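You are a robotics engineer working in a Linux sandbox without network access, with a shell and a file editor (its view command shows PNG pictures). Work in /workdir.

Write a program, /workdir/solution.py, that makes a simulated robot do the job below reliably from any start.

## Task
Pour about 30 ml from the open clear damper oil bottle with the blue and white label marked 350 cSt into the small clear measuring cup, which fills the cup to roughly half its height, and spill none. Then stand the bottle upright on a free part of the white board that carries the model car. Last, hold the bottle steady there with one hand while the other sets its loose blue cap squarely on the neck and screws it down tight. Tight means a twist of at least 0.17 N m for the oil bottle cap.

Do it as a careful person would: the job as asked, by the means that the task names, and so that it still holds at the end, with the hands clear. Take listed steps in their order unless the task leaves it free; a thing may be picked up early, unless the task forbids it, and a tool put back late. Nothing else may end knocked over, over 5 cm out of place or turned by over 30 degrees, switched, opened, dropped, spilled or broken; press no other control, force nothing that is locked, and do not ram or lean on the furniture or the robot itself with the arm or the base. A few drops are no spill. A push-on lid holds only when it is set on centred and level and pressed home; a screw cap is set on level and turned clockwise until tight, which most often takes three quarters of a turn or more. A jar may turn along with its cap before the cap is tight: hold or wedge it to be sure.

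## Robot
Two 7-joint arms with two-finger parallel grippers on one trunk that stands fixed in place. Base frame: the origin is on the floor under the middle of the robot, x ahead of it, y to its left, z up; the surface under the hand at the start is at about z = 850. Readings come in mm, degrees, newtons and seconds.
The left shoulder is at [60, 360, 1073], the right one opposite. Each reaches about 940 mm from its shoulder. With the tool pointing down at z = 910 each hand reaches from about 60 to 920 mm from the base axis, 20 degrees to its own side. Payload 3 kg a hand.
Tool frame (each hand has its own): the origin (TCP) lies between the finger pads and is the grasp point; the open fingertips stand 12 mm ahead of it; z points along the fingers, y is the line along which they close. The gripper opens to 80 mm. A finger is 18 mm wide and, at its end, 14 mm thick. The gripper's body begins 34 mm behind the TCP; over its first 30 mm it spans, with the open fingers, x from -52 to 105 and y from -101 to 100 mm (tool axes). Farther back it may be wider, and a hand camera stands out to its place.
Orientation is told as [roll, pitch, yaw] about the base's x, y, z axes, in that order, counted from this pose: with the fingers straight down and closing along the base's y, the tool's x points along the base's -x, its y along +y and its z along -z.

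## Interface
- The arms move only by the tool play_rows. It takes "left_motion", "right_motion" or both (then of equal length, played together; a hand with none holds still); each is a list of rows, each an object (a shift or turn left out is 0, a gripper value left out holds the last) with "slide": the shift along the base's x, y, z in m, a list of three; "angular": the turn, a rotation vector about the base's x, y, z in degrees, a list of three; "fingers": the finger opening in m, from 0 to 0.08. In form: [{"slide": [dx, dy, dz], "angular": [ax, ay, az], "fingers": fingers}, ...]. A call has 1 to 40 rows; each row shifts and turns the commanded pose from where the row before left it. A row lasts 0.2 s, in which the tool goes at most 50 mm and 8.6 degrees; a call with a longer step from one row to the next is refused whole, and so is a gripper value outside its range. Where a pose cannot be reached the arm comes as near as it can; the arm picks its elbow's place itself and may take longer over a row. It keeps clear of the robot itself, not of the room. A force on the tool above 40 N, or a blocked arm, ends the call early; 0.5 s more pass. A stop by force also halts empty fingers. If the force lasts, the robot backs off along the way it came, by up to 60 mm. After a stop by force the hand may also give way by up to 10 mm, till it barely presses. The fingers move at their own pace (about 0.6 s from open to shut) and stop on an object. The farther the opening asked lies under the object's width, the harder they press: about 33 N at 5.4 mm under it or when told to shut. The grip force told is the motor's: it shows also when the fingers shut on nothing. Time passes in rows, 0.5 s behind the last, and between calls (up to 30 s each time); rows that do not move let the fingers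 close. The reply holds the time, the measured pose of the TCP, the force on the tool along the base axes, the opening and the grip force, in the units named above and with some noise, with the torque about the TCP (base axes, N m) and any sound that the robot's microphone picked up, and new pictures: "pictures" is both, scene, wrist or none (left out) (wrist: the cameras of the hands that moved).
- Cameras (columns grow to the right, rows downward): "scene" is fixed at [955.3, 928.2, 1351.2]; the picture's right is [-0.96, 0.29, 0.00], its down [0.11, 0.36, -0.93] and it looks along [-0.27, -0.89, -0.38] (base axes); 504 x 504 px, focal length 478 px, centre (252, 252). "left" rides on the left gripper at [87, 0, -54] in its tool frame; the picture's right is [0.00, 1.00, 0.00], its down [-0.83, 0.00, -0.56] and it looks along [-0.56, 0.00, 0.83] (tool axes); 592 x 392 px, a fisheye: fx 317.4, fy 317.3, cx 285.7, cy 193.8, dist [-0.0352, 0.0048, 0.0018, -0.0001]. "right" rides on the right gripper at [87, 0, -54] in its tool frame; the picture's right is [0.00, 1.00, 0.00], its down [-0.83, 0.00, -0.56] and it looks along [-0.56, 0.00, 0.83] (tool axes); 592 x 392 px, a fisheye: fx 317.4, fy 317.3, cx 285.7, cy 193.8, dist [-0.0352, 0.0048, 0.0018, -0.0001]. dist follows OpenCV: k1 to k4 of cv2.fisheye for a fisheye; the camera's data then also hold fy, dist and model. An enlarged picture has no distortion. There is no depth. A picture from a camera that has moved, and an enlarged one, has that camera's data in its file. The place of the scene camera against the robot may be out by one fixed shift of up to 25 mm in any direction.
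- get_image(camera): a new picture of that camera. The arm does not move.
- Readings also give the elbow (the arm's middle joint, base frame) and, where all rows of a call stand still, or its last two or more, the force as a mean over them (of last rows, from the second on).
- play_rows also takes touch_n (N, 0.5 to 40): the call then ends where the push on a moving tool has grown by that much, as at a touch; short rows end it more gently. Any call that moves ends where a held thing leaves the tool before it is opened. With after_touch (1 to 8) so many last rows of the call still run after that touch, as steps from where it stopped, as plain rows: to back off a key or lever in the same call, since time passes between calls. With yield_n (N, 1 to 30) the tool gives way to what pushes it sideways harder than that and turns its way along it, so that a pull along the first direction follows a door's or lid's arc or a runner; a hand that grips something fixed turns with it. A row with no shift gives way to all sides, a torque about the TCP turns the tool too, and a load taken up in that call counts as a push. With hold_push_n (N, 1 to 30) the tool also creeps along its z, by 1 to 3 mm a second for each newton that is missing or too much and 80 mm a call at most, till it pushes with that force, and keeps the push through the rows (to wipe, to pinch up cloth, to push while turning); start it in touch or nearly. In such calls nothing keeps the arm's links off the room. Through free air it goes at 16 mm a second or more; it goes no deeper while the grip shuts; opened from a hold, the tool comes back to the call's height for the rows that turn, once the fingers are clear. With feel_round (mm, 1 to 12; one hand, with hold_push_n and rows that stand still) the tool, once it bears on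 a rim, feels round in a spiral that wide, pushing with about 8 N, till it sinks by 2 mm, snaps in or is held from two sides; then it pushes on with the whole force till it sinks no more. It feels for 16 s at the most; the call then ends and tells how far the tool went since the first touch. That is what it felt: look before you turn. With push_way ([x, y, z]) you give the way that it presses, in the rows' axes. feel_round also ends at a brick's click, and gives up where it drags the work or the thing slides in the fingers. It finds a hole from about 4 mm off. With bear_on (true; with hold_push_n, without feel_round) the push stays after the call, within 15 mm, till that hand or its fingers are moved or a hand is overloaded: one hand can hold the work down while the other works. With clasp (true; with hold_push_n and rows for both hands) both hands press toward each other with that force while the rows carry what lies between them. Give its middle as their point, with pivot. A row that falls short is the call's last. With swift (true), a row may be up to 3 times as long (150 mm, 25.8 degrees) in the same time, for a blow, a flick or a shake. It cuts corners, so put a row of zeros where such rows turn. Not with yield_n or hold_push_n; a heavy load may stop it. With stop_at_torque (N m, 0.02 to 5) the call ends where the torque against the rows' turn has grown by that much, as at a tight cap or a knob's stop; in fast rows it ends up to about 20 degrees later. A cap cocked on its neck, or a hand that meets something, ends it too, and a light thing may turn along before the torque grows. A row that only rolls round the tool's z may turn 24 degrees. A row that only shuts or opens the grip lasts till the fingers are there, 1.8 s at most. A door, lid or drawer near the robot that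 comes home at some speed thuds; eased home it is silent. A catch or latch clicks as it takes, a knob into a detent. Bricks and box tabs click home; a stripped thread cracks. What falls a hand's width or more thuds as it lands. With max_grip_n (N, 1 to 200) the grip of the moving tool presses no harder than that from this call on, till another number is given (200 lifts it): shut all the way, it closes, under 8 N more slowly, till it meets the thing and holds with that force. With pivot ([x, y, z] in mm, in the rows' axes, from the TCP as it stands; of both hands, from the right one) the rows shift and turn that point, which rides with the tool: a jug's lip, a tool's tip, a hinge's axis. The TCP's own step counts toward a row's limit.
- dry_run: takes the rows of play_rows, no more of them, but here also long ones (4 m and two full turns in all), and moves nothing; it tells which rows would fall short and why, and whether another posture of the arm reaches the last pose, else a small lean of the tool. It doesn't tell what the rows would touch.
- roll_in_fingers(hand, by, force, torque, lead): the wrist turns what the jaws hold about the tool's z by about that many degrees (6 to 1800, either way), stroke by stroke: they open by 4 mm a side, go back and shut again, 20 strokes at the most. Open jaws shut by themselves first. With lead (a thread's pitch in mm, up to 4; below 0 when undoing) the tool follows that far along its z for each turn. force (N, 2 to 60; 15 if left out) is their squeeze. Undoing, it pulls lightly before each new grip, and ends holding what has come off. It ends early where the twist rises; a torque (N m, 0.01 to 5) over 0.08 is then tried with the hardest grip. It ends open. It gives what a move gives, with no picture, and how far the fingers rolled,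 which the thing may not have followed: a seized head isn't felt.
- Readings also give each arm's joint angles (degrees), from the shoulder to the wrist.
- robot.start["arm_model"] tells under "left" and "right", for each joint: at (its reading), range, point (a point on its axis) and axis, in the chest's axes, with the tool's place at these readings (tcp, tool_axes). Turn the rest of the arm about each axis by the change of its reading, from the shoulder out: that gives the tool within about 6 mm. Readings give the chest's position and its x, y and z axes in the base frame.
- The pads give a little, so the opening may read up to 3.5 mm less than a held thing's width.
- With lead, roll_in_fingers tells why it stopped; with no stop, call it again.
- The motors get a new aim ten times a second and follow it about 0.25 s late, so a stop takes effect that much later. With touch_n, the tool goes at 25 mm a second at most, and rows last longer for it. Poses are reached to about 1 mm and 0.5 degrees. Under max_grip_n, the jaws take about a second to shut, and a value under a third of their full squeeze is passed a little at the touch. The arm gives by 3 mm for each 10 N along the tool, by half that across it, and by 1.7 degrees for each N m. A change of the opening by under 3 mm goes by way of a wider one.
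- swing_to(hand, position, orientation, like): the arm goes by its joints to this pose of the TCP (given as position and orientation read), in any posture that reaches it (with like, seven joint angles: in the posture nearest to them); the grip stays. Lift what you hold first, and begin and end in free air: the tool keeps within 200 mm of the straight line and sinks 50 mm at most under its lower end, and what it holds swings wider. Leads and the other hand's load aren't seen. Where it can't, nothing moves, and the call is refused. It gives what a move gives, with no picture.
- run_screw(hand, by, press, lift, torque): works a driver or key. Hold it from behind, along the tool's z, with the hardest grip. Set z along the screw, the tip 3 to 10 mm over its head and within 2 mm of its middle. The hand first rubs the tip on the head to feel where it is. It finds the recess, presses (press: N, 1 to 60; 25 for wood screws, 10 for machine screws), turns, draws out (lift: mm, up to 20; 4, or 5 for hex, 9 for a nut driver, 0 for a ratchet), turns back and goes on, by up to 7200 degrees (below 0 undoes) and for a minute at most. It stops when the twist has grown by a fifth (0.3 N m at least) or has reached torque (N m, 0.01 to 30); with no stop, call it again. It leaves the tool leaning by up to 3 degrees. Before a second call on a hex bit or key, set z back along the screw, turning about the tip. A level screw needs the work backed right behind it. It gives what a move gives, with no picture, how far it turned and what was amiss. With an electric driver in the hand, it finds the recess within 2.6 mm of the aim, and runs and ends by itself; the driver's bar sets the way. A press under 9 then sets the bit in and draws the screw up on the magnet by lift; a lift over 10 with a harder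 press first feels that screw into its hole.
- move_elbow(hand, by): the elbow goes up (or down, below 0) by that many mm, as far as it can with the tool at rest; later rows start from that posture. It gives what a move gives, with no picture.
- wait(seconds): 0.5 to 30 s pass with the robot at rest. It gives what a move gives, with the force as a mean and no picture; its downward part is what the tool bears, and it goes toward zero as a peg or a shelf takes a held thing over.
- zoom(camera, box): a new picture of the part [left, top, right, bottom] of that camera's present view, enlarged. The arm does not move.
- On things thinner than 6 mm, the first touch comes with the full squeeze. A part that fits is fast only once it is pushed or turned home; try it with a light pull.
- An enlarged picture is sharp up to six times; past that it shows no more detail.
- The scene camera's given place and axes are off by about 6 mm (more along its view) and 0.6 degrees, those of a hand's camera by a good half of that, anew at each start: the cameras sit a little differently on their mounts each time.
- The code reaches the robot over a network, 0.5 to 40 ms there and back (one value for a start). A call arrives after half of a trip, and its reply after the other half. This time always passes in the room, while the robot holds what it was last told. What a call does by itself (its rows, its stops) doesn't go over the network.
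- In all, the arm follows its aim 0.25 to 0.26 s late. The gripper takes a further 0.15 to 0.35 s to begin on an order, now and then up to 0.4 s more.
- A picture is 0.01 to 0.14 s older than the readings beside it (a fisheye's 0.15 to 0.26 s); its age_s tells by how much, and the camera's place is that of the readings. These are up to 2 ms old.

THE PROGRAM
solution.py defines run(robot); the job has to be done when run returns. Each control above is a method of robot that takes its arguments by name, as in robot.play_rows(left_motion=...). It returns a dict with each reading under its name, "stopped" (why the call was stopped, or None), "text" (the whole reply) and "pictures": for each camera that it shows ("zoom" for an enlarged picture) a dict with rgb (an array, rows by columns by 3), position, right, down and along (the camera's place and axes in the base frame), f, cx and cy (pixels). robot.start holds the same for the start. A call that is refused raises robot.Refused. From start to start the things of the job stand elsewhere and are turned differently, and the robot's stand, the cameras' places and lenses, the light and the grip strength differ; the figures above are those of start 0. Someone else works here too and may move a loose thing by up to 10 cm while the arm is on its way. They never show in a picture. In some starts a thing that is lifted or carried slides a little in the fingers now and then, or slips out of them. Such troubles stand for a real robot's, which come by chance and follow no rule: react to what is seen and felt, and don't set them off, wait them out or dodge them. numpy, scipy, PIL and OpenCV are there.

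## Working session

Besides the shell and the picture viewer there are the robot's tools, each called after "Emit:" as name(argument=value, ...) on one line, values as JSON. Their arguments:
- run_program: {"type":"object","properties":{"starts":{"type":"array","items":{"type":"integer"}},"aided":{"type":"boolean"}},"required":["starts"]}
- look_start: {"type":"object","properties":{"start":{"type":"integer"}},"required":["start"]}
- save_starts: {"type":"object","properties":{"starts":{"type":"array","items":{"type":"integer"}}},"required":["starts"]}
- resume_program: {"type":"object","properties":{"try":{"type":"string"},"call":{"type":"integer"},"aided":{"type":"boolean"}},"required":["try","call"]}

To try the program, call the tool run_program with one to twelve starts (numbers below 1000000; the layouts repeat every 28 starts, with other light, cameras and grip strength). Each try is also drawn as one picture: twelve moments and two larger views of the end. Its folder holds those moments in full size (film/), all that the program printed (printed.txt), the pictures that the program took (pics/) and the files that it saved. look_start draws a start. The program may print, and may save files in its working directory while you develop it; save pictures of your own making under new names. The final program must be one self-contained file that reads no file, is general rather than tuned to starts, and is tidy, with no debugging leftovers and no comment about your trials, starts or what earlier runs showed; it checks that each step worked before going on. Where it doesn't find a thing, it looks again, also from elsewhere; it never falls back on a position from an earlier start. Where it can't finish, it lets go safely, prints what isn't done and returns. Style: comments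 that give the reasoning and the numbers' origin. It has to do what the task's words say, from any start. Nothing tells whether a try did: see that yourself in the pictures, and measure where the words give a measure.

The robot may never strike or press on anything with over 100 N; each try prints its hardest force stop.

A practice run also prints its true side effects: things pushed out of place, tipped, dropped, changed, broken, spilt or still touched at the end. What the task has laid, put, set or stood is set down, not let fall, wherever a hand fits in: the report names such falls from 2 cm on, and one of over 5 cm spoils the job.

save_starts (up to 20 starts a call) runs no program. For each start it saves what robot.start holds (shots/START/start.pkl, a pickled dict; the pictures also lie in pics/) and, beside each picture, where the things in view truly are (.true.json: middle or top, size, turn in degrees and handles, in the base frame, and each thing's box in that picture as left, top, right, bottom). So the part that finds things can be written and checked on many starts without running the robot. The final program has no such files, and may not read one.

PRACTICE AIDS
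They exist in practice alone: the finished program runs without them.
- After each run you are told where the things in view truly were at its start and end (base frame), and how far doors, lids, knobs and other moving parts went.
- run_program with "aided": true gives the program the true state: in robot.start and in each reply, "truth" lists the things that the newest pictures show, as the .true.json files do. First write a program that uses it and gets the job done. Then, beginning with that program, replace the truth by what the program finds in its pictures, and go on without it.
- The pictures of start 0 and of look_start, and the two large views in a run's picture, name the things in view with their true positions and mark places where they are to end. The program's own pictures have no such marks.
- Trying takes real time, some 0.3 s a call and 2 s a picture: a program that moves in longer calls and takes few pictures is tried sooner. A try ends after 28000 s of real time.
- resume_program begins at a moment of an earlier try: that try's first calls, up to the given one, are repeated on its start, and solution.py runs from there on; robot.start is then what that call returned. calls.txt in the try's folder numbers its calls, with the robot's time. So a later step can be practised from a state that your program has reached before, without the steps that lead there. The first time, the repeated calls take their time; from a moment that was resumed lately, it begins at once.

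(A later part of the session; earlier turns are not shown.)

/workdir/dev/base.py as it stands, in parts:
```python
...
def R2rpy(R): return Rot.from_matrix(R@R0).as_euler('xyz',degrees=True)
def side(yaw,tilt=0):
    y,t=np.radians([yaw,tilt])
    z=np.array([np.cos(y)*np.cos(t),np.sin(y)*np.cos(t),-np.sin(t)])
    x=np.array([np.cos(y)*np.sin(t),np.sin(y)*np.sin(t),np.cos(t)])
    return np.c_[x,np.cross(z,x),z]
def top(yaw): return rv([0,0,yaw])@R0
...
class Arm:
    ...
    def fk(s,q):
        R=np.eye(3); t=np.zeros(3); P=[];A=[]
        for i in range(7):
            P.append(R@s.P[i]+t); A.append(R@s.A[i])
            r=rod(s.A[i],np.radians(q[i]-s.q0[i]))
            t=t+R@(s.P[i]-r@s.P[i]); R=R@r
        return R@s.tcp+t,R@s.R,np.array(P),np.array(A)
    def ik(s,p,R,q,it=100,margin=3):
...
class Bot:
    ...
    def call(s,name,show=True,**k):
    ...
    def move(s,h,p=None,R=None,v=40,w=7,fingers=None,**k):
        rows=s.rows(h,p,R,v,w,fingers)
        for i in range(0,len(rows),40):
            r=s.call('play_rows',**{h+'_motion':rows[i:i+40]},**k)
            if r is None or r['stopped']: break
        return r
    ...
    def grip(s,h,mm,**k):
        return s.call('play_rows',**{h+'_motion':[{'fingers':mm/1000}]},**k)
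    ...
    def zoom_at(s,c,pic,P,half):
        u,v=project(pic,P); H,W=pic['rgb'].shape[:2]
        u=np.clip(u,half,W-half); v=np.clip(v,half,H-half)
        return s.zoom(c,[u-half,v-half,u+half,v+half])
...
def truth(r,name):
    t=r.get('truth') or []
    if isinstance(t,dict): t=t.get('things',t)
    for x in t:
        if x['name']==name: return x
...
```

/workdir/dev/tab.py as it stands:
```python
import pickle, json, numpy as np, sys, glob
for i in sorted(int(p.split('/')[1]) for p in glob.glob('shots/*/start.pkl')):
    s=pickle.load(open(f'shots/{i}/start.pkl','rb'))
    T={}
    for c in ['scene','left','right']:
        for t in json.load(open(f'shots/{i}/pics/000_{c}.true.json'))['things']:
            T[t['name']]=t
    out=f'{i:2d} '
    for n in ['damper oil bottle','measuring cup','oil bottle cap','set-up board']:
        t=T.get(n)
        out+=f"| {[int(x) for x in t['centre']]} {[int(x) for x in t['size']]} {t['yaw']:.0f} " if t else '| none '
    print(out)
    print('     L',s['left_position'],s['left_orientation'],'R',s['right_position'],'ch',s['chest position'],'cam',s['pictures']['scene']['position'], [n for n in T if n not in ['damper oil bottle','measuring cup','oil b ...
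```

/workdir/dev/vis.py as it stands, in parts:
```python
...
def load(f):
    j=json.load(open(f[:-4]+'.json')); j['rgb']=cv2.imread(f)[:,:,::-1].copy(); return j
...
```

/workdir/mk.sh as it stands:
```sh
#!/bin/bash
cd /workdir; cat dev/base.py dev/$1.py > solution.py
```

```bash
cd /workdir; cat > dev/reach.py <<'EOF'
import sys; sys.path.insert(0,'dev')
from base import *
from scipy.optimize import minimize
st=pickle.load(open('shots/0/start.pkl','rb')); L=Arm(st,'left'); print(L.rng.T)
mid=L.rng.mean(1); half=np.diff(L.rng,axis=1)[:,0]/2
def best(p,R,q):
    q=np.array(q,float)
    for k in range(150):
        pp,RR,P,A=L.fk(q)
        e=np.r_[(p-pp)/300,Rot.from_matrix(R@RR.T).as_rotvec()]
        J=np.r_[np.cross(A,pp-P).T/300,A.T]; Ji=J.T@np.linalg.inv(J@J.T+1e-4*np.eye(6))
        g=-((q-mid)/half)**5*0.3; g[2]-=np.radians(q[2])*.05
        dq=Ji@e+(np.eye(7)-Ji@J)@g*(k<130)
        dq*=min(1,0.2/np.abs(dq).max())
        q=np.clip(q+np.degrees(dq),L.rng[:,0],L.rng[:,1])
    return q,np.linalg.norm(e)<3e-3,(half-np.abs(q-mid)).min(),P
for z in (912,1040):
  for r in (220,300,400,500,600,700,800,880):
    s=''
    for d in (20,30,40,55,70,85,100,115):
        q,ok,m,P=best(np.array([60+r,360,z]),side(d),[60,20,0,130,-110,70,-30])
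        s+=f'  {d}:{m if ok else -1:3.0f}/{P[4][2]-z:3.0f}'
    print(z,r,s)
EOF
python dev/reach.py; python dev/tab.py | head -40
```

```text
[[-164.  -99. -164.    6. -164.  -33. -209.]
 [ 164.   99.  164.  174.  164.  179.  119.]]
912 220   20: -1/-30  30: -1/364  40: -1/110  55: -1/ 89  70:  7/ 88  85: 14/ 87  100: 21/ 87  115: 27/ 87
912 300   20: -1/132  30: -1/103  40: -1/ 90  55:  7/ 88  70: 15/ 87  85: 23/ 86  100: 31/ 86  115: 39/ 86
912 400   20:  3/ 88  30:  7/ 88  40: 11/ 87  55: 19/ 86  70: 28/ 85  85: 37/ 84  100: 47/ 83  115: 56/ 82
912 500   20: 19/ 88  30: 22/ 87  40: 26/ 86  55: 34/ 84  70: 43/ 81  85: 54/ 79  100: 60/ 77  115: 54/ 76
912 600   20: 19/ 88  30: 32/ 87  40: 44/ 85  55: 51/ 80  70: 61/ 76  85: 56/ 72  100: 48/ 68  115: 38/ 64
912 700   20: 22/ 88  30: 35/ 86  40: 47/ 82  55: 56/ 75  70: 50/ 67  85: 41/ 60  100: 26/ 49  115: -1/ 25
912 800   20: 27/ 88  30: 41/ 84  40: 46/ 76  55: 41/ 64  70: 32/ 51  85: -1/ 24  100: -1/ 28  115: -1/ 29
912 880   20: 32/ 86  30: 33/ 75  40: 31/ 63  55: 17/ 40  70: -1/ 29  85: -1/ 25  100: -1/ 27  115: -1/ 29
1040 220   20: -1/-133  30: -1/236  40: -1/ 96  55: -1/129  70:  1/ 79  85: 10/ 81  100: 17/ 82  115: 24/ 83
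1040 300   20: -1/ 90  30: -1/216  40: -1/243  55: -1/ 80  70:  9/ 77  85: 19/ 78  100: 28/ 79  115: 36/ 81
1040 400   20:  1/ 87  30:  2/ 82  40:  5/ 77  55: 13/ 75  70: 23/ 75  85: 33/ 75  100: 43/ 75  115: 54/ 76
1040 500   20: 16/ 84  30: 18/ 81  40: 21/ 77  55: 29/ 74  70: 38/ 71  85: 49/ 70  100: 61/ 69  115: 57/ 69
1040 600   20: 16/ 84  30: 30/ 80  40: 39/ 76  55: 46/ 70  70: 56/ 66  85: 69/ 62  100: 61/ 59  115: 51/ 55
1040 700   20: 17/ 84  30: 32/ 79  40: 45/ 73  55: 62/ 65  70: 64/ 58  85: 55/ 51  100: 41/ 41  115: -1/  5
1040 800   20: 23/ 84  30: 40/ 77  40: 52/ 67  55: 55/ 55  70: 46/ 43  85: -1/  8  100: -1/  2  115: -1/  0
1040 880   20: 35/ 81  30: 46/ 67  40: 44/ 54  55: 35/ 36  70: -1/  4  85: -1/  3  100: -1/ -2  115: -1/ -3
 0 | [539, -17, 905] [37, 37, 110] -8 | [693, 359, 882] [48, 47, 58] -15 | [680, -170, 861] [26, 26, 16] -90 | [908, 50, 860] [295, 419, 14] -90 
     L [549.3, 213.6, 1231.0] [0.0, 0.0, 0.0] R [514.7, -173.7, 1184.0] ch [0.1, -0.2, 1072.9] cam [ 955.3  928.2 1351.2] []
 1 | [525, -213, 905] [37, 37, 110] 42 | [681, 371, 882] [48, 47, 58] 18 | [680, -170, 861] [26, 26, 16] -90 | [908, 50, 860] [295, 419, 14] -90 
     L [514.9, 189.2, 1178.6] [0.0, 0.0, 0.0] R [566.5, -243.3, 1249.0] ch [0.1, -0.0, 1073.0] cam [1110.6  884.  1300.8] ['plus battery lead']
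 2 | [379, 182, 905] [37, 37, 110] -156 | [628, 481, 882] [48, 47, 58] -94 | [630, -120, 861] [26, 26, 16] -90 | [858, 100, 860] [295, 419, 14] -90 
     L [446.2, 439.3, 1214.9] [-0.1, 0.0, 0.0] R [521.9, -81.1, 1207.6] ch [-0.1, 0.0, 1073.1] cam [1197.5 -556.  1320.3] ['battery pack']
 3 | [542, 214, 905] [37, 37, 110] 13 | [640, 337, 882] [48, 47, 58] 9 | [630, -170, 861] [26, 26, 16] -90 | [858, 50, 860] [295, 419, 14] -90 
     L [435.5, 376.7, 1199.8] [0.0, 0.0, 0.0] R [597.7, -117.8, 1244.2] ch [0.0, -0.2, 1072.8] cam [1058.7  836.9 1290.9] ['plus battery lead', 'model car chassis', 'battery pack', 'car stand']
 4 | [514, 74, 905] [37, 37, 110] 38 | [663, 309, 882] [48, 47, 58] 99 | [630, -120, 861] [26, 26, 16] -90 | [858, 100, 860] [295, 419, 14] -90 
     L [499.7, 264.6, 1208.1] [0.0, 0.0, 0.0] R [635.0, -149.0, 1187.9] ch [0.0, -0.0, 1073.0] cam [  51.1  643.2 1363.3] ['pinion gear', 'nut driver', 'hex driver', 'dusting brush', 'model car chassis', 'plus battery lead']
 5 | [404, 42, 905] [37, 37, 110] 163 | [641, 339, 882] [48, 47, 58] 56 | [630, -170, 861] [26, 26, 16] -90 | [858, 50, 860] [295, 419, 14] -90 
     L [507.9, 341.9, 1154.1] [0.0, 0.0, 0.0] R [647.3, -157.5, 1166.3] ch [-0.1, 0.1, 1073.0] cam [ 141.3 -724.6 1208.3] ['pinion gear', 'battery pack', 'model car chassis', 'plus battery lead', 'nut driver', 'car stand', 'tie rod']
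 6 | [425, -14, 905] [37, 37, 110] 62 | [574, 459, 882] [48, 47, 58] 155 | [580, -120, 861] [26, 26, 16] -90 | [808, 100, 860] [295, 419, 14] -90 
     L [540.7, 349.0, 1211.3] [0.0, 0.0, 0.0] R [472.5, -109.9, 1250.4] ch [0.0, 0.2, 1073.0] cam [1091.6 -593.8 1270.3] ['cleaning swab', 'battery pack', 'plus battery lead', 'transmitter power switch', 'gear grease lid', 'minus battery lead', 'jar holder', 'gear grease jar']
 7 | [530, -246, 905] [37, 37, 110] 161 | [623, 231, 882] [48, 47, 58] 177 | none | [858, 0, 860] [295, 419, 14] -90 
     L [611.6, 131.4, 1144.8] [0.0, 0.0, 0.0] R [527.3, -415.2, 1164.4] ch [0.0, 0.0, 1072.9] cam [ 868.4 -924.4 1275.4] ['pinion gear', 'plus battery lead', 'minus battery lead', 'model car chassis', 'car stand', 'gear grease lid', 'cleaning swab', 'jar holder', 'gear grease jar', 'dusting brush', 'tie rod']
 8 | [417, 188, 905] [37, 37, 110] 70 | [660, 360, 882] [48, 47, 58] -102 | [630, -170, 861] [26, 26, 16] -90 | [858, 50, 860] [295, 419, 14] -90 
     L [493.0, 304.7, 1214.4] [0.0, 0.0, 0.0] R [610.6, -121.3, 1215.0] ch [0.0, 0.2, 1073.0] cam [ 420.2 -811.7 1274.4] ['pinion gear', 'model car chassis', 'plus battery lead', 'car stand', 'tie rod', 'battery pack']
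 9 | [382, 76, 905] [37, 37, 110] -22 | [656, 329, 882] [48, 47, 58] -53 | [630, -120, 861] [26, 26, 16] -90 | [858, 100, 860] [295, 419, 14] -90 
     L [518.1, 270.7, 1196.4] [0.0, 0.0, 0.0] R [570.1, -199.2, 1149.9] ch [0.0, -0.1, 1073.2] cam [ 771.  -764.7 1432.8] ['dusting brush', 'pinion gear', 'hex driver', 'nut driver', 'plus battery lead', 'cleaning swab']
10 | [500, 257, 905] [37, 37, 110] 53 | [663, 388, 882] [48, 47, 58] 114 | [630, -120, 861] [26, 26, 16] -90 | [858, 100, 860] [295, 419, 14] -90 
     L [505.7, 464.6, 1236.2] [0.0, 0.0, 0.0] R [557.3, -54.6, 1233.6] ch [-0.0, 0.0, 1073.0] cam [ 776.7 1000.7 1275.5] ['battery pack', 'plus battery lead', 'model car chassis']
11 | [460, -14, 905] [37, 37, 110] 57 | [652, 371, 882] [48, 47, 58] 6 | [630, -120, 861] [26, 26, 16] -90 | [858, 100, 860] [295, 419, 14] -90 
     L [594.5, 275.1, 1157.8] [0.0, 0.0, 0.0] R [522.2, -167.7, 1170.2] ch [-0.0, -0.2, 1073.1] cam [ 196.4  882.6 1290. ] ['pinion gear', 'plus battery lead', 'cleaning swab', 'minus battery lead', 'model car chassis', 'gear grease lid', 'jar holder']
12 | [539, 137, 905] [37, 37, 110] -53 | [675, 265, 882] [48, 47, 58] 117 | [680, -170, 861] [26, 26, 16] -90 | [908, 50, 860] [295, 419, 14] -90 
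     L [556.6, 340.1, 1179.6] [0.0, 0.0, 0.0] R [528.7, -84.9, 1149.2] ch [-0.2, 0.2, 1072.9] cam [  781.3 -1083.4  1557.7] ['battery pack', 'cleaning swab', 'model car chassis', 'car stand']
13 | [396, -22, 905] [37, 37, 110] 39 | [628, 402, 882] [48, 47, 58] -172 | [630, -170, 861] [26, 26, 16] -90 | [858, 50, 860] [295, 419, 14] -90 
     L [478.0, 279.1, 1150.0] [0.0, 0.0, 0.0] R [522.4, -209.0, 1176.4] ch [0.1, -0.0, 1073.0] cam [ 849.8 -780.1 1326.3] ['battery pack', 'cleaning swab', 'dusting brush', 'plus battery lead']
14 | [512, -207, 905] [37, 37, 110] 132 | [581, 384, 882] [48, 47, 58] 3 | [580, -220, 861] [26, 26, 16] -90 | [808, 0, 860] [295, 419, 14] -90 
     L [600.6, 193.2, 1212.6] [0.0, 0.0, 0.0] R [596.9, -329.9, 1147.0] ch [0.1, -0.0, 1073.0] cam [  75.6 -618.9 1353.8] ['dusting brush', 'hex driver', 'plus battery lead', 'nut driver', 'driver stand']
15 | [409, 122, 905] [37, 37, 110] -123 | [698, 354, 882] [48, 47, 58] -47 | none | [908, 100, 860] [295, 419, 14] -90 
     L [599.8, 343.3, 1153.9] [0.0, 0.0, 0.0] R [333.5, -41.6, 1175.1] ch [0.0, -0.0, 1073.1] cam [ 325.9 -762.9 1303.9] ['battery pack', 'cleaning swab', 'plus battery lead', 'minus battery lead', 'gear grease lid', 'jar holder', 'gear grease jar', 'model car chassis', 'car stand']
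16 | [532, -113, 905] [37, 37, 110] 102 | [689, 328, 882] [48, 47, 58] -98 | [680, -170, 861] [26, 26, 16] -90 | [908, 50, 860] [295, 419, 14] -90 
     L [633.6, 258.2, 1172.6] [0.0, 0.0, 0.0] R [494.7, -274.4, 1211.4] ch [-0.0, 0.0, 1073.2] cam [ 132.  -595.9 1348.8] ['cleaning swab', 'battery pack', 'minus battery lead', 'gear grease lid', 'model car chassis', 'jar holder', 'gear grease jar', 'car stand', 'tie rod']
17 | [519, -212, 905] [37, 37, 110] -116 | [633, 371, 882] [48, 47, 58] 36 | [580, -170, 861] [26, 26, 16] -90 | [808, 50, 860] [295, 419, 14] -90 
     L [597.5, 192.7, 1240.6] [0.0, 0.0, 0.0] R [490.2, -288.6, 1213.9] ch [-0.0, -0.0, 1072.9] cam [ 879.6  878.3 1299.8] ['plus battery lead', 'pinion gear', 'minus battery lead', 'model car chassis', 'gear grease lid', 'tie rod', 'jar holder']
18 | [341, 196, 905] [37, 37, 110] -104 | [624, 410, 882] [48, 47, 58] -7 | [580, -120, 861] [26, 26, 16] -90 | [808, 100, 860] [295, 419, 14] -90 
     L [504.0, 428.7, 1159.2] [0.0, 0.0, 0.0] R [519.2, -39.8, 1227.6] ch [0.1, 0.0, 1073.1] cam [ 297.9  962.3 1380.8] ['battery pack', 'cleaning swab', 'transmitter power switch', 'transmitter steering wheel', 'lap timer reset key', 'plus battery lead', 'model car chassis']
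19 | [548, 38, 905] [37, 37, 110] -52 | [675, 313, 882] [48, 47, 58] -70 | [680, -170, 861] [26, 26, 16] -90 | [908, 50, 860] [295, 419, 14] -90 
     L [514.0, 327.1, 1249.5] [0.0, 0.0, 0.0] R [643.9, -266.1, 1249.1] ch [-0.1, -0.0, 1073.0] cam [ 181.2 -625.1 1338. ] ['dusting brush']Exception ignored on flushing sys.stdout:
BrokenPipeError: [Errno 32] Broken pipe
```

```bash
cd /workdir; cat > dev/s1.py <<'EOF'
UP=np.array([0,0,1.])
def ease(b,h,p=None,R=None,v=200,w=40,fingers=None):
    p0,Ra=b.cmd[h]
    d=np.zeros(3) if p is None else np.array(p)-p0
    a=np.zeros(3) if R is None else Rot.from_matrix(R@Ra.T).as_rotvec(degrees=True)
    n=int(max(2,np.ceil(7.5*max(np.linalg.norm(d)/v,np.linalg.norm(a)/w))))
    t=np.linspace(0,1,n+1); s=np.diff(t*t*(3-2*t))
    return [dict(slide=(d*k/1000).tolist(),angular=(a*k).tolist(),**({} if fingers is None else {'fingers':fingers/1000})) for k in s]
def go(b,h,p=None,R=None,v=200,w=40,fingers=None,**k):
    rows=ease(b,h,p,R,v,w,fingers)
    for i in range(0,len(rows),40):
        r=b.call('play_rows',**{h+'_motion':rows[i:i+40]},**k)
        if r is None or r['stopped']: break
    return r
def plane(p): return np.degrees(np.arctan2(p[1]-360,p[0]-60))
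def lyaw(p): return plane(p)+np.interp(np.hypot(p[0]-60,p[1]-360),[300,500,700,850],[95,70,52,38])
def run(robot):
    b=Bot(robot); L=Arm(robot.start,'left'); T={}; S=[]
    N={'bottle':'damper oil bottle','cup':'measuring cup','cap':'oil bottle cap','board':'set-up board'}
    def upd(r,tag):
        s=''
        for k,n in N.items():
            t=truth(r,n)
            if t:
                if k not in T or np.abs(np.array(t['centre'])-T[k]['centre']).max()>1.5 or abs(t.get('tilt',0)-T[k].get('tilt',0))>1: s+=f" {k} {t['centre']} tilt {t.get('tilt')}"
                T[k]=t
        print('  @',tag,s)
    def C(k): return np.array(T[k]['centre'])
    def look(h,tag,P=None,half=0):
        r=b.call('get_image',camera=h,show=False); upd(r,tag); p=r['pictures'][h]
        z=b.zoom_at(h,p,P() if callable(P) else P,half) if half else None
        if h!='scene':
            ex=lambda c: c and {**c,'rgb':cv2.imencode('.png',c['rgb'])[1]}
            S.append(dict(tag=tag,h=h,pic=ex(p),zoom=ex(z),pose=b.pose(h),truth=dict(T)))
        return r
    def inhand(h,k):
        p,R=b.pose(h); print('     inhand',k,R.T@(C(k)-p),'tilt',T[k].get('tilt'),'open',b.last[h+'_opening'])
    upd(robot.start,'start')
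    try:
        A=ease(b,'left',[420,130,1200],top(0)); B=ease(b,'right',[450,-430,1180],top(0)); n=max(len(A),len(B))
        b.call('play_rows',left_motion=A+[{}]*(n-len(A)),right_motion=B+[{}]*(n-len(B)))
        look('left','survey1')
        go(b,'left',[540,330,1130]); look('left','survey2',lambda:C('cup'),60)
        go(b,'left',C('cup')*[1,1,0]+[-20,0,1000]); look('left','cuptop',lambda:C('cup'),90)
        go(b,'left',b.cmd['left'][0]+[0,0,40])
        go(b,'left',C('bottle')*[1,1,0]+[0,0,1030]); look('left','bottletop0',lambda:C('bottle')+[0,0,20],80)
        go(b,'left',C('bottle')*[1,1,0]+[0,0,1030],top(90)); look('left','bottletop90',lambda:C('bottle')+[0,0,20],80)
        go(b,'left',C('bottle')*[1,1,0]+[0,0,1100])
        psi=lyaw(C('bottle')); R=side(psi); d=R[:,2]; h=62
        G=lambda: C('bottle')*[1,1,0]+[0,0,850+h]
        P=G()-100*d+[0,0,160]
        q,ok=L.ik(P,R,[plane(P)+50,20,0,130,-110,70,-30]); print(psi,q,ok)
        b.call('swing_to',hand='left',position=P.tolist(),orientation=R2rpy(R).tolist(),like=q.tolist())
        look('left','swung')
        go(b,'left',G()-100*d+[0,0,30],touch_n=None) if False else go(b,'left',G()-100*d+[0,0,30])
        for k in range(3):
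            g=G(); look('left','pre100',lambda:C('bottle')+[0,0,20],100)
            if np.abs(g-G()).max()<5: break
            go(b,'left',G()-100*d+[0,0,30])
        go(b,'left',G()-45*d,v=100); look('left','pre45',lambda:C('bottle')+[0,0,30],100)
        go(b,'left',G(),v=50); look('left','pre0',lambda:C('bottle')+[0,0,37],100)
        b.grip('left',0); look('left','gripped',lambda:C('bottle')+[0,0,37],100); inhand('left','bottle')
        go(b,'left',b.cmd['left'][0]+[0,0,25],v=50); look('left','lift25'); inhand('left','bottle')
        go(b,'left',b.cmd['left'][0]*[1,1,0]+[0,0,1040],v=120); look('left','lifted'); inhand('left','bottle')
        if C('bottle')[2]<990: print('LOST'); look('scene','lost'); return
        psi=plane(C('cup'))+38; d=side(psi)[:,2]
        def pose(t,dz,back):
            p,R=b.pose('left'); c=R.T@(C('bottle')-p); Rt=side(psi,t)
            return C('cup')*[1,1,0]+[0,0,911+dz]-back*d-Rt@(c+[55,0,10]),Rt
        P,_=pose(0,180,110)
        go(b,'left',P,side(lyaw(P)),v=150,w=30); look('left','carried'); inhand('left','bottle')
        go(b,'left',*pose(50,100,70),v=100,w=25); look('left','tilt50',lambda:C('cup'),90); inhand('left','bottle')
        go(b,'left',*pose(70,35,4),v=60,w=15); look('left','tilt70',lambda:C('cup')+[0,0,40],160); inhand('left','bottle')
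        go(b,'left',*pose(76,20,4),v=30,w=8); look('left','tilt76',lambda:C('cup')+[0,0,40],160); inhand('left','bottle')
        t=76
        for goal in (81,85,87,88.5):
            t+=goal-T['bottle']['tilt']
            go(b,'left',*pose(t,18,4),v=30,w=4); b.call('wait',seconds=4,show=False)
            look('left',f'pour{goal}',lambda:C('cup')+[0,0,40],160); inhand('left','bottle')
        go(b,'left',*pose(68,35,4),v=60,w=20); b.call('wait',seconds=2,show=False)
        look('left','poured',lambda:C('cup')+[0,0,40],160)
        P,_=pose(0,180,110)
        go(b,'left',*pose(40,100,20),v=100,w=25)
        go(b,'left',P,side(lyaw(P)),v=100,w=25); look('left','upright'); inhand('left','bottle')
        go(b,'right',[560,-150,1130],top(0)); look('right','survey3')
        for k in range(3):
            c=C('cap'); go(b,'right',c*[1,1,0]+[0,0,960],top(90)); look('right','cap90',lambda:C('cap'),60)
            go(b,'right',C('cap')*[1,1,0]+[0,0,960],top(0)); look('right','cap0',lambda:C('cap'),60)
            if np.abs(c-C('cap')).max()<3: break
        go(b,'right',C('cap')+[0,0,35],v=100,fingers=45); look('right','cap35',lambda:C('cap'),80)
        go(b,'right',C('cap')+[0,0,6.5],v=25,touch_n=5)
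        b.grip('right',0); look('right','capgripped',lambda:C('cap'),90); inhand('right','cap')
        go(b,'right',b.cmd['right'][0]+[0,0,25],v=50); look('right','caplift25'); inhand('right','cap')
        go(b,'right',b.cmd['right'][0]+[0,0,130],v=120); look('right','caplifted'); inhand('right','cap')
        if C('cap')[2]<900: print('LOST'); look('scene','lost'); return
        Sp=C('board')*[1,1,0]+[-210+32,-147+32,867]
        go(b,'right',Sp+[-10,-230,210],top(15)); look('right','capparked'); inhand('right','cap')
        psi=max(15,plane(Sp)+35); R=side(psi); d=R[:,2]
        go(b,'left',Sp+[0,0,175]-30*d,R,v=150,w=30); look('left','overboard'); inhand('left','bottle')
        p,Rm=b.pose('left'); c=C('bottle')-p
        go(b,'left',Sp+[0,0,55+20]-c,v=80); look('left','near'); inhand('left','bottle')
        b.move('left',b.cmd['left'][0]-[0,0,30],v=3,touch_n=3); look('left','down'); inhand('left','bottle')
        b.grip('left',55); look('left','released')
        go(b,'left',C('bottle')*[1,1,0]+[0,0,867+54],v=30); b.grip('left',0); look('left','regrip',lambda:C('bottle')+[0,0,50],150); inhand('left','bottle')
        go(b,'right',C('bottle')+[0,0,130],top(psi),v=150); look('left','hover130')
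        p,_=b.pose('right'); c=C('cap')-p
        go(b,'right',C('bottle')+[0,0,55+8+10]-c,v=60); b.call('wait',seconds=.5,show=False); look('left','hover',lambda:C('bottle')+[0,0,55],150); inhand('right','cap')
        dd=(C('bottle')-C('cap'))*[1,1,0]
        go(b,'right',b.cmd['right'][0]+dd-[0,0,6],top(psi+40),v=20); look('left','hover40',lambda:C('bottle')+[0,0,55],150)
        b.move('right',b.cmd['right'][0]-[0,0,20],v=1.5,touch_n=4); look('left','seated',lambda:C('bottle')+[0,0,55],150)
        for k in range(7):
            r=b.call('play_rows',right_motion=[{'angular':[0,0,-5]}]*16,hold_push_n=4,stop_at_torque=0.25)
            if r['stopped']: break
            z=b.pose('right')[0][2]; b.grip('right',36)
            b.move('right',b.cmd['right'][0]*[1,1,0]+[0,0,z],top(psi+40),w=20); b.grip('right',0)
        b.grip('right',50); go(b,'right',b.cmd['right'][0]+[0,0,100],v=100); look('left','capped',lambda:C('bottle')+[0,0,55],150)
        b.grip('left',60); go(b,'left',b.cmd['left'][0]-80*d+[0,0,30],v=80); look('left','end')
    finally:
        pickle.dump(S,open('looks.pkl','wb'))
EOF
./mk.sh s1
```

```text
(no output)
```

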